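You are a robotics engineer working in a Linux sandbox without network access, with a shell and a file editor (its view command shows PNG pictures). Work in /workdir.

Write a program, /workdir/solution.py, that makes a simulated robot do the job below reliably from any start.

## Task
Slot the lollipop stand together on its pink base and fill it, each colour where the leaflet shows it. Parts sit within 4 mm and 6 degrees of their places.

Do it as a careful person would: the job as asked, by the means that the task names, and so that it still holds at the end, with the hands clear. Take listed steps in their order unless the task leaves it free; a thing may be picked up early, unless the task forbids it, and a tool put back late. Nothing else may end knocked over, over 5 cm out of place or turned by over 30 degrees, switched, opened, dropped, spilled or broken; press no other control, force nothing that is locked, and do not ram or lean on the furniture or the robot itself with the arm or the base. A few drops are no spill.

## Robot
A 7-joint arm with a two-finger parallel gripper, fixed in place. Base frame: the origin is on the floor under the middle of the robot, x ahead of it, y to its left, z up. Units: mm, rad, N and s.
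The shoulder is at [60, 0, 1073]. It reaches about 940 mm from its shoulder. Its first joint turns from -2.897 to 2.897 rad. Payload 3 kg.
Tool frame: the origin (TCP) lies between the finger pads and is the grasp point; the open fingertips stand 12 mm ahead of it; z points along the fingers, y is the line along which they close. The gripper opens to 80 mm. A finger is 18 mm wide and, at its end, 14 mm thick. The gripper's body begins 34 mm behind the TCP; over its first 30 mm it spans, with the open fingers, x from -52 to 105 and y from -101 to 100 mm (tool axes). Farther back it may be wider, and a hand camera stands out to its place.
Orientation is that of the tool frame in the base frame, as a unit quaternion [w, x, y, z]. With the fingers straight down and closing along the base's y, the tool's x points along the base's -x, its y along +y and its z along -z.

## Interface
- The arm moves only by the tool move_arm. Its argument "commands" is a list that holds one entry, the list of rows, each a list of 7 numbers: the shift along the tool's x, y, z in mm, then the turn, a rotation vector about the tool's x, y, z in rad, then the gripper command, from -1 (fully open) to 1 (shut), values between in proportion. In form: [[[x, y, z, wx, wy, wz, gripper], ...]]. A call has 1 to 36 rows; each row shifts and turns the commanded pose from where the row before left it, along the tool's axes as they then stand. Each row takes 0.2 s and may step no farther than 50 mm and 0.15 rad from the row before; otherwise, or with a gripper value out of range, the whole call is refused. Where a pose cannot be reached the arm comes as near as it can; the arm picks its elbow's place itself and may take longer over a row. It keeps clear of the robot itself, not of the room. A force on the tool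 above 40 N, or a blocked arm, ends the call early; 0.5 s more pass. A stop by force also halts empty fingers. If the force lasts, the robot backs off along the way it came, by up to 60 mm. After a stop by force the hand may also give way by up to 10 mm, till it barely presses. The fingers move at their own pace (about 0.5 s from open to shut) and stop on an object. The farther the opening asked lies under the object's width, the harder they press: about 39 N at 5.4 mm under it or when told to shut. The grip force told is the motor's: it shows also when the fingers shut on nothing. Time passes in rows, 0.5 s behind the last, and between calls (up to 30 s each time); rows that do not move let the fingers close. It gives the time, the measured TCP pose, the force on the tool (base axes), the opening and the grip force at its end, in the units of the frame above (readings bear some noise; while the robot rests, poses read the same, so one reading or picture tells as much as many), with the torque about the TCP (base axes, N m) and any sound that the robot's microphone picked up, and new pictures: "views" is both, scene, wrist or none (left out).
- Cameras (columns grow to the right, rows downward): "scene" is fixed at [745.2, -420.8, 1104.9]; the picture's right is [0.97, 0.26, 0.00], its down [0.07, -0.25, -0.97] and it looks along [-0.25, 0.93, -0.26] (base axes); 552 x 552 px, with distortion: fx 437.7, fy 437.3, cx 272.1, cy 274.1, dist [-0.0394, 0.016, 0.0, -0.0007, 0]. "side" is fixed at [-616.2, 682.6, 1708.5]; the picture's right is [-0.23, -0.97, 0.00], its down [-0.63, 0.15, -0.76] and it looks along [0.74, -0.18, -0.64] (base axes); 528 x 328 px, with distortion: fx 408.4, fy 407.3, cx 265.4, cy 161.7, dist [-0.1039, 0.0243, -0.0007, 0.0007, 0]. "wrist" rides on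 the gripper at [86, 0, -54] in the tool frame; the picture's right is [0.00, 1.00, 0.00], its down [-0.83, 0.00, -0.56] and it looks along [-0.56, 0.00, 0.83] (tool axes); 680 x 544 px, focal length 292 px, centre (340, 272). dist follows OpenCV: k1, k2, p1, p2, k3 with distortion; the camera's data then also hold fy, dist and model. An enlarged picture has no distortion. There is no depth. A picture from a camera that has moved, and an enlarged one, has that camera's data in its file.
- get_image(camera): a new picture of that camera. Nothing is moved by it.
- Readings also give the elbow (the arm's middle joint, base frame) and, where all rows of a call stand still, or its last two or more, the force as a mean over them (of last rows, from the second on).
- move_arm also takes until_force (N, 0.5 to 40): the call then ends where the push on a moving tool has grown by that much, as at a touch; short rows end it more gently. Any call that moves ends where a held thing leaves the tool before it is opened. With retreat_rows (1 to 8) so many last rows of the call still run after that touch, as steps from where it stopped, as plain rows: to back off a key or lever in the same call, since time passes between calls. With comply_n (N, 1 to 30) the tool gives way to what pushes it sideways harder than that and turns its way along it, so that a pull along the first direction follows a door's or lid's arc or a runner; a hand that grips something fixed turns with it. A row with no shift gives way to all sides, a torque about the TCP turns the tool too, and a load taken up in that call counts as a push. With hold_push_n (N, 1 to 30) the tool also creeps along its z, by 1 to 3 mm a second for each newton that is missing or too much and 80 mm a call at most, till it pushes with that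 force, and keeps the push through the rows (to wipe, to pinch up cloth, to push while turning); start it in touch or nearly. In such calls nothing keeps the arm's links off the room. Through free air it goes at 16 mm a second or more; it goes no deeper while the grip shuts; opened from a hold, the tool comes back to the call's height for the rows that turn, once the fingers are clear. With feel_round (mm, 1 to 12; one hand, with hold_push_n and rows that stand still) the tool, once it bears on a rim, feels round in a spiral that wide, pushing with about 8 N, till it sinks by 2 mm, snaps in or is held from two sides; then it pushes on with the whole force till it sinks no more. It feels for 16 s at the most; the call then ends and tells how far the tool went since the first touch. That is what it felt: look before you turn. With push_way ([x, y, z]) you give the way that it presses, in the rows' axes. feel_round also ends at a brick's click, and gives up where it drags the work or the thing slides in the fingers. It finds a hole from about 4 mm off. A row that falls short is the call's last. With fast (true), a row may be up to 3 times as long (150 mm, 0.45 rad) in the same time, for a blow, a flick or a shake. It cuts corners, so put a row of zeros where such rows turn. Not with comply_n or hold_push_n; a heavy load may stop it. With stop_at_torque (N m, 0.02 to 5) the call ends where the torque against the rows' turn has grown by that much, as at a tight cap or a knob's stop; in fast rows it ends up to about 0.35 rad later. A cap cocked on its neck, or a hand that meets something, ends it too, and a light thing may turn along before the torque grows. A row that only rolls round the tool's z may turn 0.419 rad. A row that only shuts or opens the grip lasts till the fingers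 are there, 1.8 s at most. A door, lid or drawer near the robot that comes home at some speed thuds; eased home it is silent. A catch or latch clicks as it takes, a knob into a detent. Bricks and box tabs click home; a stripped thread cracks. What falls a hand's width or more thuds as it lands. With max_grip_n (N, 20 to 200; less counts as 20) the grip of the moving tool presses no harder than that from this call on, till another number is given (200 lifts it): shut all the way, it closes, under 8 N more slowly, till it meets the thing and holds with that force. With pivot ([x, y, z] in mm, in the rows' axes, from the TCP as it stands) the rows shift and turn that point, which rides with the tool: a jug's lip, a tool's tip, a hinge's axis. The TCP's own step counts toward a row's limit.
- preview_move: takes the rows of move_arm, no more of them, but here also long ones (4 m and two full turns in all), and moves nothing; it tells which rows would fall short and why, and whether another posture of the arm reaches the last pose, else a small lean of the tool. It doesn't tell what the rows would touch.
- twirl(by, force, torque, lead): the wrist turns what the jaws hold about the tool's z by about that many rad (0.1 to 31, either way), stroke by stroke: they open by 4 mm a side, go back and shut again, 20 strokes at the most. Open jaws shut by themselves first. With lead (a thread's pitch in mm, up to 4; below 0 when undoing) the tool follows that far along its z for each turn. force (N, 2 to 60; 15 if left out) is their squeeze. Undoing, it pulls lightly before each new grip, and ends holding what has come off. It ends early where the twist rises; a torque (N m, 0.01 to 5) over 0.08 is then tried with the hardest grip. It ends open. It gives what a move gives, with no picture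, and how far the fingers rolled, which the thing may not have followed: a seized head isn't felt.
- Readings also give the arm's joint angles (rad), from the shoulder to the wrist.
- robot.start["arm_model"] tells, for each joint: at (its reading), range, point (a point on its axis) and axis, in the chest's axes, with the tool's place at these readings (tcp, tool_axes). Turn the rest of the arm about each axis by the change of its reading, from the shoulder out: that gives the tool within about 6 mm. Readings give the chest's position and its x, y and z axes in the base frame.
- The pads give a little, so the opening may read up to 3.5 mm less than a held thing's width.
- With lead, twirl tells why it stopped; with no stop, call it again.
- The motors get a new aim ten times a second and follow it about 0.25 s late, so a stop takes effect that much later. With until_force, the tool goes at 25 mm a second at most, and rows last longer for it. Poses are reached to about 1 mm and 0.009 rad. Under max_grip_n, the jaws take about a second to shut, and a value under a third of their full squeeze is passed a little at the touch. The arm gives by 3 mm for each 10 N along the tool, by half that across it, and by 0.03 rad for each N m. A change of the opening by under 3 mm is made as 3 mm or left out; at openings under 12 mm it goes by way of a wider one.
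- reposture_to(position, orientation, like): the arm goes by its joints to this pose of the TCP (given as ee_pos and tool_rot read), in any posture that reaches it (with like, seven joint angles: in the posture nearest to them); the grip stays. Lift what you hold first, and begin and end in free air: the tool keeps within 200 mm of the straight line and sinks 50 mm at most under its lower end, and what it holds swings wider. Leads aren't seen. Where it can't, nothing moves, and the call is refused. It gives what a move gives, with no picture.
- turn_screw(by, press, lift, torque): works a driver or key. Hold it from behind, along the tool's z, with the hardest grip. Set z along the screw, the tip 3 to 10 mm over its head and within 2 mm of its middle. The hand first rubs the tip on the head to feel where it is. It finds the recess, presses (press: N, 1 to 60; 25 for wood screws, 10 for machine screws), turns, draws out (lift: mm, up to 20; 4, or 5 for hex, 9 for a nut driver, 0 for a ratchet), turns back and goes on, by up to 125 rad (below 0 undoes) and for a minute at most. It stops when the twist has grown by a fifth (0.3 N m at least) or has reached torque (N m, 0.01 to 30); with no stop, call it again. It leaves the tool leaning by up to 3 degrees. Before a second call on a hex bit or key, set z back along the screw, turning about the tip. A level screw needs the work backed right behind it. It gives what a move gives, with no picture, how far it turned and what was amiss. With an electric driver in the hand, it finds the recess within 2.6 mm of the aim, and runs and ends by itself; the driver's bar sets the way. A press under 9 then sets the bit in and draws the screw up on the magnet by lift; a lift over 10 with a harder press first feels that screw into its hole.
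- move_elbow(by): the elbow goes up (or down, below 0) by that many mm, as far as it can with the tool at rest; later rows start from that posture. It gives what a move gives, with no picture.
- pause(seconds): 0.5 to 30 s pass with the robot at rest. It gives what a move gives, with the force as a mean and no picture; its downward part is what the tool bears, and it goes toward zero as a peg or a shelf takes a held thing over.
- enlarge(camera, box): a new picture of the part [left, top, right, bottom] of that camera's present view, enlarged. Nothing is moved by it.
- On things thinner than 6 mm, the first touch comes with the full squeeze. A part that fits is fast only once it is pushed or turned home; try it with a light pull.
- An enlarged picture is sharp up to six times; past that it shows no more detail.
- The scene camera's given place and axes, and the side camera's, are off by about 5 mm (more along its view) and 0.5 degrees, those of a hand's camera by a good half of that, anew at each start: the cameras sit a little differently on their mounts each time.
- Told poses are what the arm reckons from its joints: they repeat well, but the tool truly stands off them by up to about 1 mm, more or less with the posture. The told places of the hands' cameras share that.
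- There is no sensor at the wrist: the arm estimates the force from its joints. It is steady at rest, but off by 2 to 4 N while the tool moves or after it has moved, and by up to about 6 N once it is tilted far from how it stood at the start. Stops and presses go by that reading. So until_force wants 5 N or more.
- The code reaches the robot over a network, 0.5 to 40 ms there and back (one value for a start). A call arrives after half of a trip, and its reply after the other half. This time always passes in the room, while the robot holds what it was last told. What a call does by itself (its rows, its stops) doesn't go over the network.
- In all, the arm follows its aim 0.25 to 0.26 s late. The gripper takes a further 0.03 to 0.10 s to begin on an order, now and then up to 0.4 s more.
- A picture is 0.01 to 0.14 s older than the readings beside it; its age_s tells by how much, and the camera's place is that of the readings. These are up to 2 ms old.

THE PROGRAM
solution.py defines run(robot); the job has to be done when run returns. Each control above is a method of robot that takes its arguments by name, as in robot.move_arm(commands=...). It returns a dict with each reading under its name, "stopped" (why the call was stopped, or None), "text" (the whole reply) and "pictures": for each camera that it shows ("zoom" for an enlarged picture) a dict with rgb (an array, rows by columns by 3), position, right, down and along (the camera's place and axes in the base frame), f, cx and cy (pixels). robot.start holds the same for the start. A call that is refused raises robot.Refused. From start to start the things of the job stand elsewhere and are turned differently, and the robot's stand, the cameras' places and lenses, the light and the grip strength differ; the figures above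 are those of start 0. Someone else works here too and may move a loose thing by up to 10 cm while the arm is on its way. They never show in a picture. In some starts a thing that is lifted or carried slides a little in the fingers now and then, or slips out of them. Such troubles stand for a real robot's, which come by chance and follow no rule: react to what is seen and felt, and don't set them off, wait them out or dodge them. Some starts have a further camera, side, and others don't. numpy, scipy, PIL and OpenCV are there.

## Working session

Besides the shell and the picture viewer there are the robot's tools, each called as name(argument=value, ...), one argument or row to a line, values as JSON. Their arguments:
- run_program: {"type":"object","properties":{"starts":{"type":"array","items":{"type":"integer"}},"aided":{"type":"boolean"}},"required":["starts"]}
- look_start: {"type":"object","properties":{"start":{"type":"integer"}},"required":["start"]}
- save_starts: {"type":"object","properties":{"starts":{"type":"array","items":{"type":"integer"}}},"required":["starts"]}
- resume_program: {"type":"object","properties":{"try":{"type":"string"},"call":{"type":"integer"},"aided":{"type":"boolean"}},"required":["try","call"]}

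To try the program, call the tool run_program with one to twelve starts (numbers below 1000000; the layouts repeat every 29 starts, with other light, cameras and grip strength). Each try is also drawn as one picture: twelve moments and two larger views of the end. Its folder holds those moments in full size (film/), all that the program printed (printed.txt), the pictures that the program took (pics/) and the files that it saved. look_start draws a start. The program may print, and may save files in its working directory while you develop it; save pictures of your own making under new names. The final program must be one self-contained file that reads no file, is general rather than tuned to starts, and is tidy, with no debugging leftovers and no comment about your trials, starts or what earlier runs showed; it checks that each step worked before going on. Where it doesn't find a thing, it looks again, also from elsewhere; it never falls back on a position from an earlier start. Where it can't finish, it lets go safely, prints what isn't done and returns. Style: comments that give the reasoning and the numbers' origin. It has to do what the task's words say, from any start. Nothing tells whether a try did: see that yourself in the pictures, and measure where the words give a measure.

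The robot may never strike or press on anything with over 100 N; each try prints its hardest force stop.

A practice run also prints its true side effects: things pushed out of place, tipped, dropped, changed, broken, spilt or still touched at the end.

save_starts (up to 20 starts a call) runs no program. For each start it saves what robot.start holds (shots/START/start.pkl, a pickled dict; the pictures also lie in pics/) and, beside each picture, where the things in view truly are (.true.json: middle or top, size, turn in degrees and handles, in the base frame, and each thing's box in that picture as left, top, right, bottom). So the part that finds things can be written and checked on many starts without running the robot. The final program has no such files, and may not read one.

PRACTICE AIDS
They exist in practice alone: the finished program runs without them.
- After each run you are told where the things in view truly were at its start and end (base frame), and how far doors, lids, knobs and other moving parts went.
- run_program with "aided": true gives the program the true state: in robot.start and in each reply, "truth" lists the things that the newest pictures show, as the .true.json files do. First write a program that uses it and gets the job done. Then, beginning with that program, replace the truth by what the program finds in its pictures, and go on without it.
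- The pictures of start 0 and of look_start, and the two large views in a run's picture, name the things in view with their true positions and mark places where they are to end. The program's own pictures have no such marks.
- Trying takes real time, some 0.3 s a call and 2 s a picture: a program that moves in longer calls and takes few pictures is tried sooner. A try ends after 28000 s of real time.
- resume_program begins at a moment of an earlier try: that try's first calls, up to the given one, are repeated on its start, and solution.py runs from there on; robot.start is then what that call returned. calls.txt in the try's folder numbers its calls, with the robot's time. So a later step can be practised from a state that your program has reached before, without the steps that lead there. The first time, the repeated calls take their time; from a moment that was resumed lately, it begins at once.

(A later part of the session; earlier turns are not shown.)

View /workdir/v/m.png

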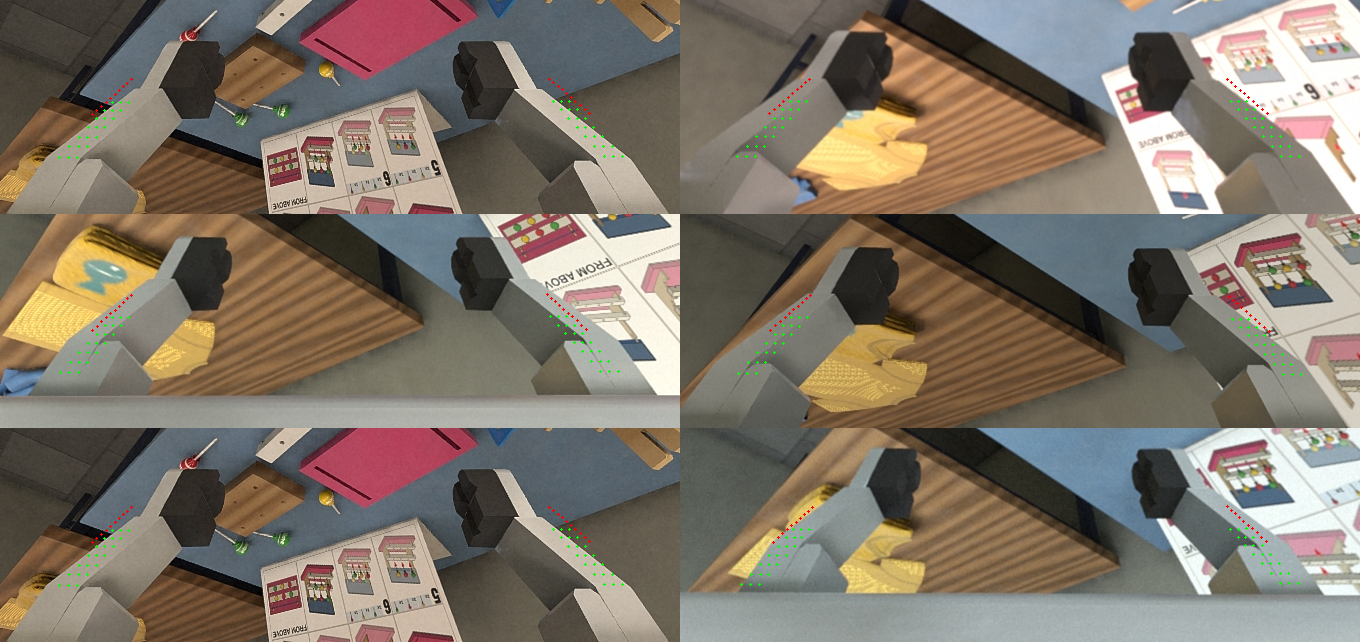

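```bash
cd /workdir && ls && wc -l src/*.py dev/*.py && cat mk.sh && cat src/a_geometry.py src/b_kinematics.py src/c_shapes.py
```

```text
__pycache__
crop.py
dev
mk.sh
pics
runs
shots
show.py
solution.py
src
start0
tools.py
v
  129 src/a_geometry.py
  142 src/b_kinematics.py
  164 src/c_shapes.py
  206 src/d_vision.py
  233 src/e_finding.py
   90 src/f_arm.py
  227 src/g_planning.py
   69 src/h_stand.py
  323 src/i_job.py
   53 dev/calib0.py
   46 dev/ex_base.py
   18 dev/kin.py
   79 dev/overlay.py
   18 dev/t_plan.py
   29 dev/t_survey.py
   16 dev/truthscene.py
 1842 total
#!/bin/sh
cd /workdir; cat src/*.py > solution.py; [ "$1" = final ] || cat dev/overlay.py >> solution.py; python3 -m py_compile solution.py
"""Slots the lollipop stand together on its pink base and fills it as the leaflet shows.

The hand camera surveys the table and is calibrated on the base. Every part is then found by fitting its edges to
the pictures, taken with a grip that suits both where it lies and where it goes, measured again in the hand against
the stand, lowered by touch and checked. The order is the leaflet's: sides, rails, card, back row, front row.

Units are mm and rad. A pose is a 4 x 4 matrix, in the base frame unless its name says otherwise.
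"""
import contextlib
import functools
import itertools
import typing

import cv2
import numpy as np
from numpy.linalg import inv, norm
from scipy.spatial.transform import Rotation

X, Y, Z = np.eye(3)
DEG = np.pi / 180


class Stuck(Exception):
    """The job cannot be taken further."""


class Retry(Exception):
    """This attempt at a step failed; look again and make another."""


# ---------------------------------------------------------------------------------------------------------------------
# Geometry
# ---------------------------------------------------------------------------------------------------------------------

def shift(*vector):
    pose = np.eye(4)
    pose[:3, 3] = np.ravel(vector)
    return pose


def turn(rotation_vector):
    pose = np.eye(4)
    pose[:3, :3] = cv2.Rodrigues(np.array(rotation_vector, float))[0]
    return pose


def turn_of(pose):
    return Rotation.from_matrix(pose[..., :3, :3]).as_rotvec()


def carry(pose, points):
    return np.asarray(points, float) @ pose[:3, :3].T + pose[:3, 3]


def unit(vectors):
    return vectors / np.maximum(norm(vectors, axis=-1, keepdims=True), 1e-9)


def heading(vector):
    return np.arctan2(vector[1], vector[0])


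def level(angle):
    return np.array([np.cos(angle), np.sin(angle), 0.0])


def swing(a, b):
    """The least turn that takes direction a to direction b."""
    axis = np.cross(a, b)
    return turn(unit(axis) * np.arctan2(norm(axis), a @ b))


def apart(a, b):
    """Distance and angle between two poses."""
    return norm(a[:3, 3] - b[:3, 3]), norm(turn_of(inv(a) @ b))


def box(x0, x1, y0, y1, z0, z1, coat=0.0):
    """A box is the pose of its middle, its half sizes and the thickness of a rounded coat all about it."""
    low, high = np.array([x0, y0, z0], float), np.array([x1, y1, z1], float)
    return shift((low + high) / 2), np.abs(high - low) / 2, coat


def moved(pose, boxes):
    return [(pose @ middle, half, coat) for middle, half, coat in boxes]


def balls_in(boxes, radius):
    """Rows of x, y, z, radius that fill the boxes, so densely that no panel or stick passes between them."""
    balls = []
    for middle, half, coat in boxes:
        r = min(radius, half.min())
        axes = [np.linspace(r - h, h - r, int(np.ceil(2 * (h - r) / (1.5 * radius))) + 1) for h in half]
        centres = carry(middle, list(itertools.product(*axes)))
        balls.append(np.c_[centres, np.full(len(centres), r + coat)])
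    return np.vstack(balls)


def room_round(centres, radii, boxes):
    """Least gap between any ball and any box, for each set of balls in centres (sets, balls, 3)."""
    room = np.full(len(centres), 200.0)
    centres = centres.astype(np.float32)
    flat = centres.reshape(-1, 3)
    low, high = flat.min(0) - radii.max() - 60, flat.max(0) + radii.max() + 60
    for middle, half, coat in boxes:
        extent = np.abs(middle[:3, :3]) @ half
        if np.any(middle[:3, 3] + extent < low) or np.any(middle[:3, 3] - extent > high):
            continue
        into = inv(middle).astype(np.float32)
        beyond = np.maximum(np.abs(into[:3, :3] @ flat.T + into[:3, 3:]) - half.astype(np.float32)[:, None], 0)
        gaps = np.sqrt((beyond * beyond).sum(0)).reshape(centres.shape[:2]) - radii - coat
        room = np.minimum(room, gaps.min(1))
    return room


def hidden(points, eye, boxes, grow=0.0):
    """Which of the points lie in or behind one of the boxes, as seen from the eye."""
    blocked = np.zeros(len(points), bool)
    for middle, half, coat in boxes:
        into = inv(middle)
        start = carry(into, points).T
        ray = carry(into, eye)[:, None] - start + 1e-9
        size = (half + 0.9 * coat + grow)[:, None]
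        a, b = (-size - start) / ray, (size - start) / ray
        enter, leave = np.minimum(a, b).max(0), np.maximum(a, b).min(0)
        blocked |= (enter < leave) & (leave > 0) & (enter < 1)
    return blocked


# ---------------------------------------------------------------------------------------------------------------------
# The arm's build
# ---------------------------------------------------------------------------------------------------------------------

DOWN = turn(np.pi * Y)  # fingers down, camera towards the base frame's -x

# The hand in the tool frame, from its data sheet and from enlarged pictures of it.
PALM = box(-19, 19, -102, 104, -127, -34)
BACK_BOX = box(-52, -30, -16, 16, -80, -43)
HAND_BALLS = np.vstack([
    balls_in([PALM], 13), balls_in([BACK_BOX], 6),
    [[92, 0, -65, 21], [70, 0, -77, 9], [55, 0, -84, 9], [40, 0, -91, 9]],  # camera and stalk
    [[0, 0, -130, 48], [0, 0, -170, 50], [0, 0, -215, 56], [0, -68, -128, 25]]])  # flange and wrist


def finger_boxes(opening):
    inner = opening / 2
    return [b for s in (1, -1) for b in (box(-9, 9, s * inner, s * (inner + 14), -6, 12),
                                         box(-10, 10, s * (inner + 9), s * (inner + 20), -14, -6),
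                                         box(-11, 11, s * (inner + 12), s * (inner + 26), -36, -14))]


@functools.lru_cache
def hand_balls(opening):
    fingers = finger_boxes(opening)
    return np.vstack([HAND_BALLS, balls_in(fingers[0::3], 3.5), balls_in(fingers[1::3] + fingers[2::3], 6)])


def about(axis, angles):
    """Rotation matrices about the y (1) or z (2) axis."""
    i, j = (axis + 1) % 3, (axis + 2) % 3
    matrices = np.zeros(np.shape(angles) + (3, 3))
    matrices[..., axis, axis] = 1
    matrices[..., i, i] = matrices[..., j, j] = np.cos(angles)
    matrices[..., j, i] = np.sin(angles)
    matrices[..., i, j] = -np.sin(angles)
    return matrices


class Kinematics:
    """The chain of arm_model with all joints turned to zero: they then turn about z and y in alternation."""
    AXES = (2, 1, 2, 1, 2, 1, 2)
    UPPER_ARM, FOREARM, WRIST = np.array([82.5, 0, 316]), np.array([-82.5, 0, 384]), np.array([-88.0, 0, 207])
    STRAIGHT_ELBOW = np.arctan2(82.5, 316) + np.arctan2(82.5, 384)

    def __init__(self, start):
        self.shoulder = np.add(start["chest position"], start["arm_model"]["point"][0])
        self.low, self.high = np.array(start["arm_model"]["range"], float).T
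        self.low[3] = self.STRAIGHT_ELBOW + 0.1  # a straight arm can no longer correct outwards

    def forward(self, postures):
        """Tool poses, and a point on and the direction of each joint's axis, for rows of joint angles."""
        postures = np.atleast_2d(postures)
        links = {2: self.UPPER_ARM, 3: self.FOREARM, 5: self.WRIST}
        frame, point = np.eye(3), np.tile(self.shoulder, (len(postures), 1))
        points, axes = [], []
        for joint, axis in enumerate(self.AXES):
            frame = frame @ about(axis, postures[:, joint])
            points.append(point)
            axes.append(frame[:, :, axis])
            if joint in links:
                point = point + frame @ links[joint]
        tools = np.tile(np.eye(4), (len(postures), 1, 1))
        tools[:, :3, :3], tools[:, :3, 3] = frame, point
        return tools, np.stack(points, 1), np.stack(axes, 1)

    def slack(self, postures):
        return np.minimum(postures - self.low, self.high - postures).min(-1)

    def postures(self, tool):
        """All postures that reach a tool pose, in closed form for each of many angles of the last joint."""
        q7 = np.arange(self.low[6], self.high[6], 0.04)
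        frame6 = tool[:3, :3] @ about(2, -q7)
        wrist = tool[:3, 3] - frame6 @ self.WRIST - self.shoulder
        upper, fore = norm(self.UPPER_ARM), norm(self.FOREARM)
        bend = ((wrist ** 2).sum(1) - upper ** 2 - fore ** 2) / (2 * upper * fore)
        q4 = self.STRAIGHT_ELBOW + np.arccos(np.clip(bend, -1, 1))
        # The line from shoulder to wrist is known in the forearm's frame and in the hand's: joints 5 and 6 join them.
        line4 = about(1, -q4) @ self.UPPER_ARM + self.FOREARM
        line6 = np.einsum("nji,nj->ni", frame6, wrist)
        share = line4[:, 2] / np.maximum(np.hypot(line6[:, 0], line6[:, 2]), 1e-9)
        keep = np.repeat(np.flatnonzero((np.abs(bend) < 1) & (np.abs(share) < 1)), 2)
        q7, q4, frame6, line4, line6, share = (a[keep] for a in (q7, q4, frame6, line4, line6, share))
        q6 = np.arccos(share) * (-1.0) ** np.arange(len(keep)) - np.arctan2(line6[:, 0], line6[:, 2])
        line5 = np.einsum("nij,nj->ni", about(1, q6), line6)
        q5 = heading(line4.T) - heading(line5.T)
        frame3 = frame6 @ about(1, -q6) @ about(2, -q5) @ about(1, -q4)
        q1, q2 = heading(frame3[:, :, 2].T), np.arccos(np.clip(frame3[:, 2, 2], -1, 1))
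        q3 = np.arctan2(frame3[:, 2, 1], -frame3[:, 2, 0])
        postures = np.vstack([np.c_[q1, q2, q3, q4, q5, q6, q7], np.c_[q1 + np.pi, -q2, q3 + np.pi, q4, q5, q6, q7]])
        postures = (postures - self.low) % (2 * np.pi) + self.low
        return postures[self.slack(postures) > 0.08]

    def jacobians(self, postures):
        """Tool poses, and how they follow the joints; shifts are in units of 300 mm, to weigh about like turns."""
        tools, points, axes = self.forward(postures)
        shifts = np.cross(axes, tools[:, None, :3, 3] - points) / 300
        return tools, np.concatenate([shifts, axes], 2).transpose(0, 2, 1)

    def follow(self, posture, goal):
        """The posture in which a straight move to the goal ends, or None if it runs into a joint's limit."""
        for _ in range(60):
            (tool,), (jacobian,) = self.jacobians(posture)
            error = np.r_[(goal[:3, 3] - tool[:3, 3]) / 300, turn_of(goal @ inv(tool))]
            if norm(error) < 2e-4:
                return posture
            error *= min(1, 0.08 / norm(error))
            posture = posture + jacobian.T @ np.linalg.solve(jacobian @ jacobian.T + 1e-3 * np.eye(6), error)
            if self.slack(posture) < 0.02:
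                break
        return None

    def bend_to(self, postures, points):
        """Nearby postures that put the TCP at the points, with the tool not turned by much."""
        weights, firsts, first_tools = np.array([1, 1, 1, 0.15, 0.15, 0.15]), postures, self.forward(postures)[0]
        for _ in range(20):
            tools, jacobians = self.jacobians(postures)
            errors = np.c_[(points - tools[:, :3, 3]) / 300, turn_of(first_tools @ inv(tools))] * weights
            weighted = (jacobians * weights[:, None]).transpose(0, 2, 1)
            steps = np.linalg.solve(weighted @ weighted.transpose(0, 2, 1) + 0.03 * np.eye(7),
                                    weighted @ errors[..., None] + 0.005 * (firsts - postures)[..., None])[..., 0]
            steps *= 0.2 / np.maximum(norm(steps, axis=1, keepdims=True), 0.2)
            postures = np.clip(postures + steps, self.low + 0.12, self.high - 0.12)
        return postures

    def strain(self, postures):
        """A cost that grows near joint limits, near singular postures and as the elbow sinks or swings back."""
        near_limit = np.maximum(0, 1 - np.minimum(postures - self.low, self.high - postures) / 0.4)
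        agility = np.linalg.svd(self.jacobians(postures)[1], compute_uv=False)[:, -1]
        elbow_height = self.forward(postures)[1][:, 3, 2] - self.shoulder[2]
        return (3 * (near_limit ** 2).sum(1) + 6 * np.maximum(0, 1 - agility / 0.2) ** 2
                + (330 - elbow_height) / 300 + 0.25 * postures[:, 2] ** 2)

    def arm_balls(self, postures):
        """Tool poses, and balls round elbow, forearm and wrist, whose motor stands out along joint 6."""
        tools, points, axes = self.forward(postures)
        elbow, wrist = points[:, 3], points[:, 4]
        centres = [elbow, wrist, wrist + 70 * axes[:, 5], wrist - 70 * axes[:, 5]]
        centres += [wrist - back * axes[:, 4] for back in (90, 180, 270, 360)]
        return tools, np.stack(centres, 1), np.array([105, 62, 60, 60, 85, 75, 70, 70.0])


# ---------------------------------------------------------------------------------------------------------------------
# The kit. Sizes are measured in enlarged pictures of the parts. Each part's origin is the middle of its underside, with
# x along its length; a lollipop's is the middle of its ball, with the stick pointing down.
# ---------------------------------------------------------------------------------------------------------------------

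BASE_HEIGHT, SLOT_X, SLOT_DEPTH = 24.0, 92.0, 14.0
SIDE_HEIGHT, POST_X, POST_WIDTH, FORK_X, FORK_FLOOR = 175.0, 48.5, 33.0, 48.0, 150.0
SEATS = ((6.0, 85.0), (-42.0, 40.0))  # middle and height of a side's back and front seat for a rail
LIP_HEIGHT = 10.0
RAIL_WIDTH, RAIL_HEIGHT, RAIL_NOTCH, HOLE_XS, HOLE_DEPTH = 30.0, 22.0, 5.0, (-56.0, 0.0, 56.0), 18.0
CARD_HEIGHT, CARD_THICKNESS, CARD_NOTCH = 92.0, 3.0, 12.0
BALL_RADIUS, FRILL_RADIUS, STICK_RADIUS, STICK_START, STICK_END = 13.6, 6.2, 1.9, 22.3, 77.5
GROOVE_YS, GROOVE_FLOOR, HOLDER_HEIGHT = (-44.0, 0.0, 44.0), 6.0, 26.0
SHEET_LEAN = np.arccos(265 / 297)  # an A3 sheet whose top stands 265 mm high
SHEET = turn(-SHEET_LEAN * X)  # the sheet in the leaflet's frame: x to the reader's right, z up the page
FLAVOURS = ("red", "yellow", "green")


def edge(start, end, normal_a, normal_b):
    """Samples of a convex edge: rows of place, direction and the normals of the two faces that meet in it."""
    start, end = np.array(start, float), np.array(end, float)
    count = int(max(2, 2.5 * np.sqrt(norm(end - start))))  # short edges get more than their share: they fix the ends
    places = start + np.outer((np.arange(count) + 1) / (count + 1), end - start)
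    return np.hstack([places, np.tile(np.r_[unit(end - start), normal_a, normal_b], (count, 1))])


def prism(outline, thickness):
    """Edges of a panel in the xz plane, from its outline taken anticlockwise."""
    corners = np.insert(np.array(outline, float), 1, 0, axis=1)
    half, edges = thickness / 2 * Y, []
    for before, here, after in zip(np.roll(corners, 1, 0), corners, np.roll(corners, -1, 0)):
        behind, ahead = np.cross(Y, unit(here - before)), np.cross(Y, unit(after - here))
        edges += [edge(here + s * half, after + s * half, ahead, s * Y) for s in (1, -1)]
        if behind @ (after - here) < 0:
            edges.append(edge(here - half, here + half, behind, ahead))
    return np.vstack(edges)


def slab(length, width, top, bottom=0):
    return prism([(-length / 2, bottom), (length / 2, bottom), (length / 2, top), (-length / 2, top)], width)


def notched(height, half_notch, depth):
    """Outline of a part, 216 mm long, whose two notches go over the sides."""
    notch = [(-half_notch, 0), (-half_notch, depth), (half_notch, depth), (half_notch, 0)]
    return [(-108, 0), *[(at + x, z) for at in (-SLOT_X, SLOT_X) for x, z in notch],
            (108, 0), (108, height), (-108, height)]


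def rim(corners, lean):
    """Edges round an opening, taken anticlockwise from above, whose wall leans out by that much from upright."""
    return np.vstack([edge(a, b, Z, np.cos(lean) * np.cross(Z, unit(b - a)) + np.sin(lean) * Z)
                      for a, b in zip(corners, np.roll(corners, -1, 0))])


class Shape:
    """What a kind of thing looks like (colour, edges) and what room it takes (boxes, balls)."""

    def __init__(self, name, colour, boxes, edges=None, least_score=1.2):
        self.name, self.colour, self.boxes, self.edges = name, colour, boxes, edges
        self.balls = balls_in(boxes, 8)
        self.inside = self.balls[::1 + len(self.balls) // 150, :3]
        self.least_score = least_score  # share of the edges seen plus share of the inside that has the colour

    def outline(self, eye):
        """Places, directions and outward normals of the edges that face the eye; creases have no outward normal."""
        places, directions, a, b = np.split(self.edges, 4, axis=1)
        sees_a, sees_b = (((eye - places) * normal).sum(1) > 0 for normal in (a, b))
        shown = (sees_a | sees_b) & ~hidden(places, eye, self.boxes, grow=-1.3)
        return places[shown], directions[shown], ((a + b) * (sees_a ^ sees_b)[:, None])[shown]


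class Part(Shape):
    """A shape whose feet have to find their way into the stand, which they meet while still entry above their place."""

    def __init__(self, *shape, feet, entry):
        super().__init__(*shape)
        self.feet, self.entry = np.array(feet, float), entry


class Lollipop(Part):
    def __init__(self, colour):
        super().__init__(colour + " lollipop", colour, [
            box(0, 0, 0, 0, 0, 0, BALL_RADIUS), box(0, 0, 0, 0, -18, -18, 7),
            box(0, 0, 0, 0, STICK_RADIUS - STICK_END, -STICK_START, STICK_RADIUS)],
            feet=[-STICK_END * Z], entry=HOLE_DEPTH)
        self.balls = balls_in(self.boxes, 3)
        self.inside = 9 * unit(np.array(list(itertools.product((-1, 0, 1), repeat=3))))

    def outline(self, eye):
        """The limbs of the ball (short of the wrapper's neck) and of the stick, the frill's rim and the stick's end."""
        across = unit(np.cross(Z, eye))
        around = np.arange(0, 360, 9)[:, None] * DEG
        lean = BALL_RADIUS / norm(eye)
        ring = np.cos(around) * across + np.sin(around) * np.cross(unit(eye), across)
        normals = np.sqrt(max(0, 1 - lean ** 2)) * ring + lean * unit(eye)
        rows = [np.r_[BALL_RADIUS * n, unit(np.cross(n, eye)), n] for n in normals if n[2] > -0.35]
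        rows += [np.r_[s * STICK_RADIUS * across - down * Z, Z, s * across]
                 for s in (1, -1) for down in np.linspace(STICK_START + 4, STICK_END - 4, 9)]
        height = unit(eye + STICK_START * Z)[2]
        if abs(height) < 0.35:  # the crimped rim makes a clean line only when it is seen nearly edge on
            for angle in np.array([-55, -45, -35, -25, 25, 35, 45, 55]) * DEG:
                spoke = np.cos(angle) * np.copysign(1, height) * np.cross(across, Z) + np.sin(angle) * across
                rows.append(np.r_[FRILL_RADIUS * spoke - STICK_START * Z, np.cross(Z, spoke), -Z])
        end = (STICK_RADIUS - STICK_END) * Z
        beyond = -unit(np.cross(eye - end, across))
        for angle in np.linspace(-0.6, 0.6, 7):
            n = np.cos(angle) * beyond + np.sin(angle) * across
            rows.append(np.r_[end + STICK_RADIUS * n, unit(np.cross(n, eye - end)), n])
        places, directions, normals = np.split(np.array(rows), 3, axis=1)
        rays = unit(eye - places)
        behind_ball = (norm(np.cross(places, rays), axis=1) < BALL_RADIUS + 1) & ((places * rays).sum(1) < -5)
        return places[~behind_ball], directions[~behind_ball], normals[~behind_ball]


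BASE = Shape("base", "pink", [box(-118, 118, -78, 78, 0, BASE_HEIGHT)], np.vstack(
    [slab(236, 156, BASE_HEIGHT, 4)]  # it stands on feet
    + [rim(np.array([[3.4, -65.5, 0], [3.4, 65.5, 0], [-3.4, 65.5, 0], [-3.4, -65.5, 0]]) + [x, 0, BASE_HEIGHT - 0.8], 0)
       for x in (-SLOT_X, SLOT_X)]))  # the dark of a slot begins below its chamfer
SIDE = Part("side", "wood", [
    box(-65, 65, -3, 3, 0, 40), box(-65, -57.5, -3, 3, 30, 50), box(-26.5, -10, -3, 3, 30, 50),
    box(-18, 65, -3, 3, 30, 85), box(-18, -9.5, -3, 3, 75, 95), box(21.5, 40, -3, 3, 75, 95),
    box(32, 65, -3, 3, 75, 150), box(32, 46, -3, 3, 140, 175), box(50, 65, -3, 3, 140, 175)], prism([
        (-65, 0), (65, 0), (65, 175), (51.7, 175), (50, 172), (50, 150), (46, 150), (46, 172), (44.3, 175), (32, 175),
        (32, 95), (23, 95), (21.5, 92.5), (21.5, 85), (-9.5, 85), (-9.5, 92.5), (-11, 95), (-18, 95), (-18, 50),
        (-25, 50), (-26.5, 47.5), (-26.5, 40), (-57.5, 40), (-57.5, 47.5), (-59, 50), (-65, 50)], 6),
    feet=[-65 * X, 65 * X], entry=SLOT_DEPTH)
RAIL = Part("rail", "white", [box(-108, 108, -15, 15, 0, RAIL_HEIGHT)], np.vstack(
    [prism(notched(RAIL_HEIGHT, 3.5, RAIL_NOTCH), RAIL_WIDTH)]
    + [rim(np.array([3.9 * level(a) + [x, 0, RAIL_HEIGHT] for a in np.arange(0, 360, 30) * DEG]), 45 * DEG)
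       for x in HOLE_XS]),
    feet=[-SLOT_X * X, SLOT_X * X], entry=LIP_HEIGHT + RAIL_NOTCH)
CARD = Part("card", "blue", [box(-108, 108, -1.5, 1.5, 0, CARD_HEIGHT)],
            prism(notched(CARD_HEIGHT, 3.7, CARD_NOTCH), CARD_THICKNESS), 0.65,
            feet=[-SLOT_X * X, SLOT_X * X],
            entry=SIDE_HEIGHT - FORK_FLOOR + CARD_NOTCH)
HOLDER = Shape("panel holder", "wood", [box(-115, 115, -62, 62, 0, HOLDER_HEIGHT)],
               slab(230, 124, HOLDER_HEIGHT), 0.9)
BLOCK = Shape("drilled block", "wood", [box(-90, 90, -55, 55, 0, 28)], slab(180, 110, 28))
LEAFLET = Shape("leaflet", "white", moved(SHEET, [box(-210, 210, 0, 4, 0, 297)]),
                (slab(420, 1, 297).reshape(-1, 3) @ SHEET[:3, :3].T).reshape(-1, 12))
LOLLIPOPS = {colour: Lollipop(colour) for colour in FLAVOURS}
KIT = {LEAFLET: 1, SIDE: 2, RAIL: 2, CARD: 1, **dict.fromkeys(LOLLIPOPS.values(), 2)}


class Thing:
    """One thing on the table, in the hand or in the stand."""

    def __init__(self, shape, pose):
        self.shape, self.pose = shape, pose

    @property
    def boxes(self):
        return moved(self.pose, self.shape.boxes)

    @property
    def middle(self):
        return carry(self.pose, self.shape.balls[:, :3].mean(0))


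def boxes_of(things, but=()):
    return [b for thing in things if thing not in but for b in thing.boxes]
```

```bash
cd /workdir && cat src/d_vision.py
```

```text
# ---------------------------------------------------------------------------------------------------------------------
# Pictures, and fitting shapes to them
# ---------------------------------------------------------------------------------------------------------------------

# Middle and half width of the hue (degrees), least and greatest saturation and least brightness, under white light.
COLOURS = {"pink": (338, 12, 0.40, 1.1, 0.10), "red": (359, 11, 0.22, 1.1, 0.10), "yellow": (55, 11, 0.25, 1.1, 0.15),
           "green": (120, 35, 0.20, 1.1, 0.06), "wood": (31, 14, 0.27, 0.80, 0.10), "blue": (207, 16, 0.55, 1.1, 0.10),
           "table": (210, 25, 0.13, 0.50, 0.10), "white": (0, 200, -0.1, 0.17, 0.50)}


def ramp(value, width):
    return np.clip(0.5 + value / width, 0, 1)


def likeness(rgb, colour):
    """How well each pixel fits a colour's name, from 0 to 1."""
    hue, saturation, value = cv2.split(cv2.cvtColor(rgb, cv2.COLOR_RGB2HSV))
    middle, half, least, most, dimmest = COLOURS[colour]
    return (ramp(half - np.abs((hue - middle + 180) % 360 - 180), 6) * ramp(saturation - least, 0.08)
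            * ramp(most - saturation, 0.08) * ramp(value - dimmest, 0.5 * dimmest))


class Camera:
    """What has to be learnt of a camera at each start: its colour cast, and how it sits off its told place."""

    def __init__(self):
        self.gains, self.offset = np.ones(3, np.float32), np.eye(4)


class View:
    """A picture without distortion, with the boxes (hand, held part) that stood before the camera."""

    def __init__(self, picture, camera, screens=()):
        self.camera, self.screens, self.raw = camera, list(screens), picture["rgb"]
        self.told = shift(picture["position"])
        self.told[:3, :3] = Rotation.from_matrix(np.c_[picture["right"], picture["down"], picture["along"]]).as_matrix()
        self.focal = picture["f"]
        self.centre = np.array([picture["cx"], picture["cy"]]) - 0.5  # from the picture's corner to array indices
        balanced = np.minimum(self.raw * (camera.gains / np.float32(255)), 1)  # keeps an overexposed white white
        self.rgb = cv2.GaussianBlur(balanced, (0, 0), 0.7)

    @property
    def pose(self):
        return self.told @ self.camera.offset

    def pixels_of(self, ahead):
        """Pixels of points that are given in the camera's frame."""
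        return self.centre + self.focal * ahead[..., :2] / np.maximum(ahead[..., 2:], 1e-3)

    def project(self, points):
        return self.pixels_of(carry(inv(self.pose), points))

    def at_height(self, pixel, height):
        ray = self.pose[:3, :3] @ np.r_[(pixel - self.centre) / self.focal, 1]
        return self.pose[:3, 3] + np.multiply.outer((height - self.pose[2, 3]) / min(ray[2], -1e-3), ray)

    def shows(self, points, screens=()):
        pixels = self.project(points)
        shown = np.all((pixels > 3) & (pixels < np.array(self.rgb.shape[1::-1]) - 4), axis=-1)
        shown[shown] = ~hidden(points[shown], self.pose[:3, 3], self.screens, grow=1.5)
        shown[shown] = ~hidden(points[shown], self.pose[:3, 3], screens, grow=-0.3)
        return shown

    def sample(self, pixels):
        pixels = np.clip(pixels, -9, 9999).astype(np.float32)
        return cv2.remap(self.rgb, pixels[..., 0], pixels[..., 1], cv2.INTER_LINEAR, borderMode=cv2.BORDER_REPLICATE)


class Sighting:
    """The steps in colour that one view shows near the expected edges of one thing."""
    CHOICES = 5

    def __init__(self, view, shape, pose, screens):
        self.view, self.shape = view, shape
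        places, directions, outward = shape.outline(carry(inv(pose), view.pose[:3, 3]))
        pixels = view.project(carry(pose, places))
        along = view.project(carry(pose, places + 0.1 * directions)) - pixels
        scale = view.focal / norm(carry(pose, places) - view.pose[:3, 3], axis=1)
        keep = view.shows(carry(pose, places), screens) & (norm(along, axis=1) > 0.01 * scale)  # not seen end on
        self.places, self.pixels, self.along = places[keep], pixels[keep], unit(along[keep])
        self.normals = self.along[:, ::-1] * [1, -1]
        out = ((view.project(carry(pose, self.places + 0.1 * outward[keep])) - self.pixels) * self.normals).sum(1)
        self.normals[out < 0] *= -1
        self.on_outline = outward[keep].any(1)

    def search(self, reach):
        """Notes, for each edge sample, the strongest few steps within its reach (pixels) across the edge."""
        offsets = np.arange(-np.ceil(reach.max()) - 3, np.ceil(reach.max()) + 3.1, 0.5)
        lines = self.pixels[:, None] + offsets[:, None] * self.normals[:, None]
        profile = sum(self.view.sample(lines + aside * self.along[:, None]) for aside in (-1, 0, 1)) / 3
        own = likeness(profile, self.shape.colour)
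        if isinstance(self.shape, Lollipop):  # stick and print are white
            own = np.maximum(own * (self.places[:, 2:] > -STICK_START - 1), likeness(1.5 * profile, "white"))
        inside, outside = own[:, :-8], own[:, 8:]
        step = norm(profile[:, 3:] - profile[:, :-3], axis=2)
        step = (step[:, 1:] + step[:, :-1]) / 2
        before, here, after = step[:, 1:-3], step[:, 2:-2], step[:, 3:-1]
        # A sharpening camera rings beside a strong step, so weak neighbours of one do not count.
        peak = (here > before) & (here >= after) & (here > 0.3 * cv2.dilate(here, np.ones((1, 13), np.uint8)))
        peak &= np.abs(offsets[4:-4]) <= reach[:, None]
        contrast = here / (0.15 + profile[:, 4:-4].max(2))
        strength = peak * contrast ** 2 / (contrast ** 2 + 0.06 ** 2)
        strength *= np.where(self.on_outline[:, None], 0.3 + 0.3 * inside + 0.4 * inside * (1 - outside), 0.6)
        places = offsets[4:-4] + 0.25 * (after - before) / np.maximum(2 * here - before - after, 1e-6) * peak
        best = np.argsort(-strength, axis=1)[:, :self.CHOICES]
        self.steps, self.strengths, self.coloured = (np.take_along_axis(a, best, 1) for a in (places, strength, inside))

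    def offsets(self, camera_from_thing):
        return ((self.view.pixels_of(carry(camera_from_thing, self.places)) - self.pixels) * self.normals).sum(1)


class Fit:
    """Finds the values, in units of their spread, at which the expected edges lie best on the seen ones.

    arrange(values) gives the pose of each of the shapes, and may also set the camera's offset. support is the share
    of the expected edges that were seen, for the direction of motion in which that share is least: a rail that has
    slid along itself fails by its ends. colour is the share of the seen outline with the right colour inside.
    """

    def __init__(self, shapes, views, arrange, count, screens=()):
        self.values, self.share, self.support, self.colour, self.samples = np.zeros(count), 0.0, 0.0, 0.0, 0
        self.covariance = np.eye(count)
        for widest, starts in ((60, 40), (12, 8), (2.5, 1)):
            poses = arrange(self.values)
            sightings = []
            for index, view in itertools.product(range(len(shapes)), views):
                others = [b for k, shape in enumerate(shapes) if k != index for b in moved(poses[k], shape.boxes)]
                sighting = Sighting(view, shapes[index], poses[index], [*screens, *others])
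                if len(sighting.places):
                    sightings.append((index, sighting))
            self.samples = sum(len(s.places) for _, s in sightings)
            if self.samples < 15:
                self.share = self.support = 0.0
                break
            slopes = self.slopes(sightings, arrange)
            for (_, sighting), slope in zip(sightings, slopes):
                sighting.search(np.clip(2.5 * norm(slope, axis=1) + 2, 0, widest))
            self.settle([s for _, s in sightings], np.vstack(slopes), starts, widest)
        self.poses = arrange(self.values)

    def slopes(self, sightings, arrange):
        """How far each edge sample moves across its edge for a unit of each value."""
        columns = []
        for nudge in np.eye(len(self.values)) * 0.01:
            poses = arrange(self.values + nudge)
            columns.append([s.offsets(inv(s.view.pose) @ poses[index]) / 0.01 for index, s in sightings])
        return [np.stack(of_sighting, 1) for of_sighting in zip(*columns)]

    def settle(self, sightings, slopes, starts, widest):
        """From several starts at once: share each sample among its steps, solve, and narrow the sharing."""
        steps, strengths, coloured, on_outline = (np.concatenate([getattr(s, name) for s in sightings])
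                                                  for name in ("steps", "strengths", "coloured", "on_outline"))
        identity = np.eye(len(self.values))
        changes = np.random.default_rng(0).normal(size=(starts, len(identity))) * (np.arange(starts) > 0)[:, None]
        alike = max(1, len(steps) / 60)  # neighbouring samples err alike, so they count as about 60 in all
        first = np.clip(0.5 * np.median(norm(slopes, axis=1)), 1, widest / 3)
        for width in np.r_[np.geomspace(first, 0.6, 9), 0.6, 0.6]:
            errors = steps - (changes @ slopes.T)[:, :, None]
            pull = strengths * np.exp(-0.5 * (errors / width) ** 2)
            share = pull / (pull.sum(2, keepdims=True) + 0.15) / (alike * width ** 2)
            normal = (slopes.T * share.sum(2)[:, None, :]) @ slopes + identity
            wanted = (share * errors).sum(2) @ slopes - (self.values + changes)
            changes = changes + np.linalg.solve(normal, wanted[..., None])[..., 0]
        best = np.argmax(pull.max(2).sum(1) / alike - 0.15 * ((self.values + changes) ** 2).sum(1))
        self.values, self.covariance = self.values + changes[best], inv(normal[best])
        matched = (np.abs(errors[best]) < 1.3) & (strengths > 0.12)
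        seen, due = matched.any(1), matched.any(1) | on_outline  # a crease may be lit so evenly that it does not show
        told, possible = (slopes[k].T @ slopes[k] + 4 * alike * identity for k in (seen, due))
        self.share = seen.sum() / max(due.sum(), 1)
        self.support = min(np.linalg.eigvals(inv(possible) @ told).real.min(), self.share)
        self.colour = (coloured * matched).max(1)[on_outline].sum() / max((seen & on_outline).sum(), 1)

    @property
    def pose(self):
        return self.poses[0]

    @property
    def good(self):
        return self.support > 0.42 and self.colour > 0.3


def fit_things(things, views, shifts, turns, screens=(), frame=None):
    """Fits things as one body that may be off by about shifts (mm) and turns (rad) along and about a frame's axes."""
    frame = shift(things[0].middle) if frame is None else frame
    spread = np.r_[np.broadcast_to(shifts, 3), np.broadcast_to(turns, 3)]
    local = [inv(frame) @ thing.pose for thing in things]

    def arrange(values):
        change = frame @ shift((values * spread)[:3]) @ turn((values * spread)[3:])
        return [change @ pose for pose in local]

    return Fit([thing.shape for thing in things], views, arrange, 6, screens)


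def calibrate(camera, base, views):
    """Fits the base and the camera's offset (told as about 3 mm and 0.3 degrees) to views from all round."""
    spread = np.array([6, 6, 6, 0.002, 0.002, 0.04, 3, 3, 4, 0.006, 0.006, 0.006])

    def arrange(values):
        place, lean, offset, twist = np.split(values * spread, 4)
        camera.offset = shift(offset) @ turn(twist)
        return [base.pose @ shift(place) @ turn(lean)]

    return Fit([BASE], views, arrange, 12)
```

```bash
cd /workdir && cat src/e_finding.py
```

```text
# ---------------------------------------------------------------------------------------------------------------------
# Finding things whose places are not known
# ---------------------------------------------------------------------------------------------------------------------

def blobs(view, colour, closing=3):
    """Area, middle and box of each patch of a colour, the largest first."""
    mask = (likeness(view.rgb, colour) > 0.5).astype(np.uint8)
    mask = cv2.morphologyEx(mask, cv2.MORPH_CLOSE, cv2.getStructuringElement(cv2.MORPH_ELLIPSE, (closing, closing)))
    count, _, stats, middles = cv2.connectedComponentsWithStats(mask)
    return sorted(((stats[k, 4], middles[k], stats[k, :4]) for k in range(1, count)), key=lambda blob: -blob[0])


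def base_rays(views):
    """Eye and direction towards the base, for each view that shows a large pink patch whole."""
    rays = []
    for view in views:
        for area, middle, (left, top, width, height) in blobs(view, "pink", 7)[:1]:
            if area > 2500 and min(left, top) > 0 and left + width < view.rgb.shape[1]:
                eye = view.pose[:3, 3]
                rays.append((eye, unit(view.at_height(middle, eye[2] - 100) - eye)))
    return rays


def meeting_point(rays):
    across = [np.eye(3) - np.outer(direction, direction) for _, direction in rays]
    return np.linalg.solve(sum(across), sum(a @ eye for a, (eye, _) in zip(across, rays)))


class Plan:
    """The views' colours laid on a level plane. What lies in that plane is sharp, and all else smears."""
    CELL = 4.0

    def __init__(self, views, middle, half_size, height):
        ticks = np.arange(-half_size, half_size + 1, self.CELL)
        self.points = np.stack([*np.meshgrid(ticks + middle[0], ticks + middle[1]),
                                np.full((len(ticks),) * 2, float(height))], -1)
        self.layers = [(view.sample(view.project(self.points)), view.shows(self.points)) for view in views]

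    def of(self, colour):
        return (sum(likeness(rgb, colour) * shown for rgb, shown in self.layers)
                / np.maximum(sum(shown for _, shown in self.layers), 1)).astype(np.float32)

    def table_outline(self):
        count, labels, stats, _ = cv2.connectedComponentsWithStats(
            cv2.morphologyEx((self.of("table") > 0.6).astype(np.uint8), cv2.MORPH_OPEN, np.ones((5, 5), np.uint8)))
        large = [k for k in range(1, count) if stats[k, 4] > 0.05 * stats[1:, 4].max()]
        return cv2.convexHull(self.points[np.isin(labels, large)][:, :2].astype(np.float32))

    def matches(self, colours, footprint, surround, full_turn=False):
        """Level poses, the best first, at which the footprint has the colours and the rest of the surround is table."""
        evidence = sum(self.of(colour) for colour in colours) - self.of("table")
        radius = int(norm(surround, axis=1).max() / self.CELL) + 1
        angles = np.arange(0, 360 if full_turn else 180, 4) * DEG
        scores = []
        for angle in angles:
            inner, outer = (cv2.fillPoly(np.zeros((2 * radius + 1,) * 2, np.float32), [np.int32(
                16 * (np.dot(polygon, about(2, angle)[:2, :2].T) / self.CELL + radius))], 1.0, shift=4)
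                for polygon in (footprint, surround))
            ring = outer * (1 - inner)
            scores.append(cv2.filter2D(evidence, -1, 0.6 * inner / inner.sum() - 0.4 * ring / ring.sum()))
        best, which = np.max(scores, 0), np.argmax(scores, 0)
        peaks = np.argwhere((best == cv2.dilate(best, np.ones((9, 9), np.uint8))) & (best > 0.33))
        return [shift(self.points[i, j]) @ turn(angles[which[i, j]] * Z)
                for i, j in sorted(peaks, key=lambda peak: -best[tuple(peak)])[:8]]


def rectangle(length, width, ahead=0.0):
    return np.array([[1, 1], [-1, 1], [-1, -1], [1, -1]]) * [length / 2, width / 2] + [0, ahead]


class Scene:
    """All that is known to be on the table."""

    def __init__(self):
        self.table_height, self.table_outline, self.things = 0.0, None, []

    def missing(self):
        return [shape.name for shape, count in KIT.items() if len(self.all(shape)) < count]

    def gone(self, thing, views):
        """Whether the views look on the thing's place and show another colour there."""
        points, screens = carry(thing.pose, thing.shape.inside), boxes_of(self.things, [thing])
        shown = sum(view.shows(points, screens).mean() for view in views)
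        return shown > 0.6 and colour_share(views, points[None], thing.shape.colour, screens)[0] < 0.15

    def all(self, shape):
        return [thing for thing in self.things if thing.shape is shape]

    def from_edge(self, point):
        """How far inside the table's outline a point lies."""
        return cv2.pointPolygonTest(self.table_outline, (float(point[0]), float(point[1])), True)

    def possible(self, thing, leeway=0):
        """Whether a thing can be there: over the table, not inside another, and, if a lollipop, not afloat."""
        bearers = self.all(HOLDER) if thing.shape in (SIDE, CARD) else []
        centres = carry(thing.pose, thing.shape.balls[:, :3])
        gaps = room_round(centres[:, None], np.zeros(1), boxes_of(self.things, bearers))
        if self.from_edge(thing.pose[:3, 3]) < -30:
            return False
        if isinstance(thing.shape, Lollipop):
            lies = min(gaps[0], centres[0, 2] - self.table_height) < BALL_RADIUS + 9 + leeway
            return gaps[0] > 6 and (lies or (thing.pose[2, 2] > 0.3 and gaps.min() < 5 + leeway))
        return np.mean(gaps < 4) < 0.08

    def add_best(self, shape, guesses, views, shifts, turns, count):
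        """Fits the shape from each guess, and adds the best fits until there are count things of this shape."""
        screens, scored = boxes_of(self.things), []
        for guess in guesses:
            if self.possible(Thing(shape, guess), leeway=15):
                fit = fit_things([Thing(shape, guess)], views, shifts, turns, screens)
                filled = colour_share(views, carry(fit.pose, shape.inside)[None], shape.colour, screens)[0]
                scored += [(fit.support + filled, fit)] if fit.good else []
        for score, fit in sorted(scored, key=lambda entry: -entry[0]):
            if score > shape.least_score and len(self.all(shape)) < count and self.possible(Thing(shape, fit.pose)):
                again = fit_things([Thing(shape, fit.pose)], views, shifts, turns, boxes_of(self.things))
                self.things.append(Thing(shape, max(fit, again, key=lambda fit: fit.support).pose))

    def plan(self, views, height):
        low, high = self.table_outline.min(0)[0], self.table_outline.max(0)[0]
        return Plan(views, (low + high) / 2, (high - low).max() / 2, self.table_height + height)

    def find_slabs(self, shape, colours, views, count):
        """Things that stand flat on the table and are oblong from above."""
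        if len(self.all(shape)) < count:
            length, width, height = 2 * shape.boxes[0][1]
            tops = self.plan(views, height).matches(colours, rectangle(length, width),
                                                    rectangle(length + 40, width + 40))
            self.add_best(shape, [top @ shift(-height * Z) for top in tops], views, (6, 6, 0.5),
                          (0.003, 0.003, 0.05), count)

    def find_leaflet(self, views):
        """Only the sheet's foot lies in the table's plane: it is a white band with the table before it."""
        if not self.all(LEAFLET):
            feet = self.plan(views, 0).matches(["white"], rectangle(420, 30, 15), rectangle(480, 50, -5), True)
            self.add_best(LEAFLET, feet[:3], views, (10, 10, 1), (0.015, 0.015, 0.04), 1)

    def find_racked(self, shape, views, count):
        """Panels in the holder: slides the shape along each groove, either way round, to where its colour is."""
        for holder in self.all(HOLDER) if len(self.all(shape)) < count else []:
            inside = shape.balls[shape.balls[:, 2] > 25, :3]
            high = shape.edges[(shape.edges[:, 2] > 45) & (shape.edges[:, 10] > 0.5)]
            outside = (high[:, :3] + 10 * high[:, 6:9]) * [1, 0, 1]
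            guesses = []
            for groove in GROOVE_YS:
                poses = [holder.pose @ shift(x, groove, GROOVE_FLOOR) @ turn(angle * Z)
                         for x in range(-70, 71, 4) for angle in ((0, np.pi) if shape is SIDE else (0,))]
                within, beyond = (colour_share(views, np.array([carry(pose, points) for pose in poses]), shape.colour,
                                               boxes_of(self.all(CARD))) for points in (inside, outside))
                best = np.argmax(within - 0.5 * beyond)
                if within[best] > 0.08:  # views from straight above show little of a panel's face
                    guesses.append(poses[best])
            self.add_best(shape, guesses, views, (3, 3, 1), (0.02, 0.02, 0.02), count)

    def find_lollipops(self, colour, views, count):
        """Follows the ray through each patch of the colour to the height at which the other views show it too."""
        shape, screens, balls = LOLLIPOPS[colour], boxes_of(self.things), []
        if len(self.all(shape)) >= count:
            return
        rises = np.r_[BALL_RADIUS:190:3]
        for view in views:
            for area, middle, _ in blobs(view, colour, 5)[:12]:
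                centres = view.at_height(middle, self.table_height + rises)
                sizes = np.pi * (view.focal * BALL_RADIUS / carry(inv(view.pose), centres)[:, 2]) ** 2
                likely = (area > 0.3 * sizes) & (area < 5 * sizes) & view.shows(centres, screens)
                likely &= room_round(centres[:, None], np.zeros(1), screens) > 8
                if likely.any() and self.from_edge(centres[likely][-1]) > -150:
                    share = colour_share(views, centres[:, None] + shape.inside, colour, screens) * likely - rises / 1500
                    if share.max() > 0.3:
                        balls.append((share.max(), centres[np.argmax(share)]))
        centres = []
        for _, centre in sorted(balls, key=lambda ball: -ball[0]):
            if all(norm(centre - other) > 15 for other in centres) and self.from_edge(centre) > -30:
                centres.append(centre)
        guesses = [shift(centre - 3 * way) @ swing(-Z, way)  # the wrapper's frill draws the patch towards the stick
                   for centre in centres[:6] for way in self.stick_ways(centre, views)]
        self.add_best(shape, guesses, views, 3, 0.1, count)

    def stick_ways(self, centre, views):
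        """The likeliest directions of a ball's stick: those of a white line that is brighter than its two flanks."""
        ways = np.array([np.cos(dip) * level(angle) - np.sin(dip) * Z for dip in np.arange(-21, 91, 6) * DEG
                         for angle in np.arange(0, 360, 3 / max(np.cos(dip), 0.05)) * DEG])
        ways = ways[centre[2] + STICK_END * ways[:, 2] > self.table_height - 12]
        points = centre + ways[:, None] * np.linspace(STICK_START + 4, STICK_END - 4, 10)[:, None]
        total, seen = np.zeros(len(ways)), np.zeros(len(ways))
        for view in views:
            pixels, shown = view.project(points), view.shows(points, boxes_of(self.things))
            flank = unit(pixels[:, -1:] - pixels[:, :1])[..., ::-1] * [1, -1] * (
                7 * view.focal / norm(centre - view.pose[:3, 3]))
            white = [view.sample(pixels + aside * flank).min(2) for aside in (-1, -0.25, 0, 0.25, 1)]
            ridge = np.max(white[1:4], 0) - np.maximum(white[0], white[4])
            total, seen = total + (np.clip(ridge, -0.02, 0.15) * shown).sum(1), seen + shown.sum(1)
        scores, chosen = total / (seen + 0.2 * seen.max() + 1), []
        for index in np.argsort(-scores)[:200]:
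            if scores[index] > 0.4 * scores.max() and all(ways[index] @ way < np.cos(20 * DEG) for way in chosen):
                chosen.append(ways[index])
        return chosen[:3]

    def find_missing(self, views):
        """Large things come first, since they hide smaller ones and bear prints that look like them."""
        self.find_leaflet(views)
        self.find_slabs(HOLDER, ["wood", "blue"], views, 1)
        self.find_slabs(BLOCK, ["wood"], views, 1)
        self.find_racked(CARD, views, 1)
        self.find_racked(SIDE, views, 2)
        self.find_slabs(RAIL, ["white"], views, 2)
        for colour in FLAVOURS:
            self.find_lollipops(colour, views, 2)


def colour_share(views, points, colour, screens):
    """For each set of points (sets, points, 3), the share of their sightings that have the colour."""
    total, seen = np.zeros(len(points)), np.zeros(len(points))
    for view in views:
        shown = view.shows(points, screens)
        total += (likeness(view.sample(view.project(points)), colour) * shown).sum(1)
        seen += shown.sum(1)
    return total / (seen + 0.5 * points.shape[1])  # a glimpse of a few points proves little


def read_leaflet(leaflet, views):
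    """The colours of the back and the front row, from the left, or None if the views do not show them clearly.

    The leaflet's last panel shows the stand from above, card at the top, with the balls at these places on the page.
    """
    spots = np.array([[carry(leaflet.pose @ SHEET, [x + dx, 0, z + dz]) for dx in (-2, 0, 2) for dz in (-2, 0, 2)]
                      for z in (67, 48) for x in (130, 151.5, 173)])
    shares = np.array([colour_share(views, spots, colour, []) for colour in FLAVOURS])
    colours, (_, second, first) = [FLAVOURS[k] for k in shares.argmax(0)], np.sort(shares, 0)
    if np.all(first > second + 0.2) and sorted(colours) == sorted(2 * FLAVOURS):
        return colours[:3], colours[3:]
    return None
```

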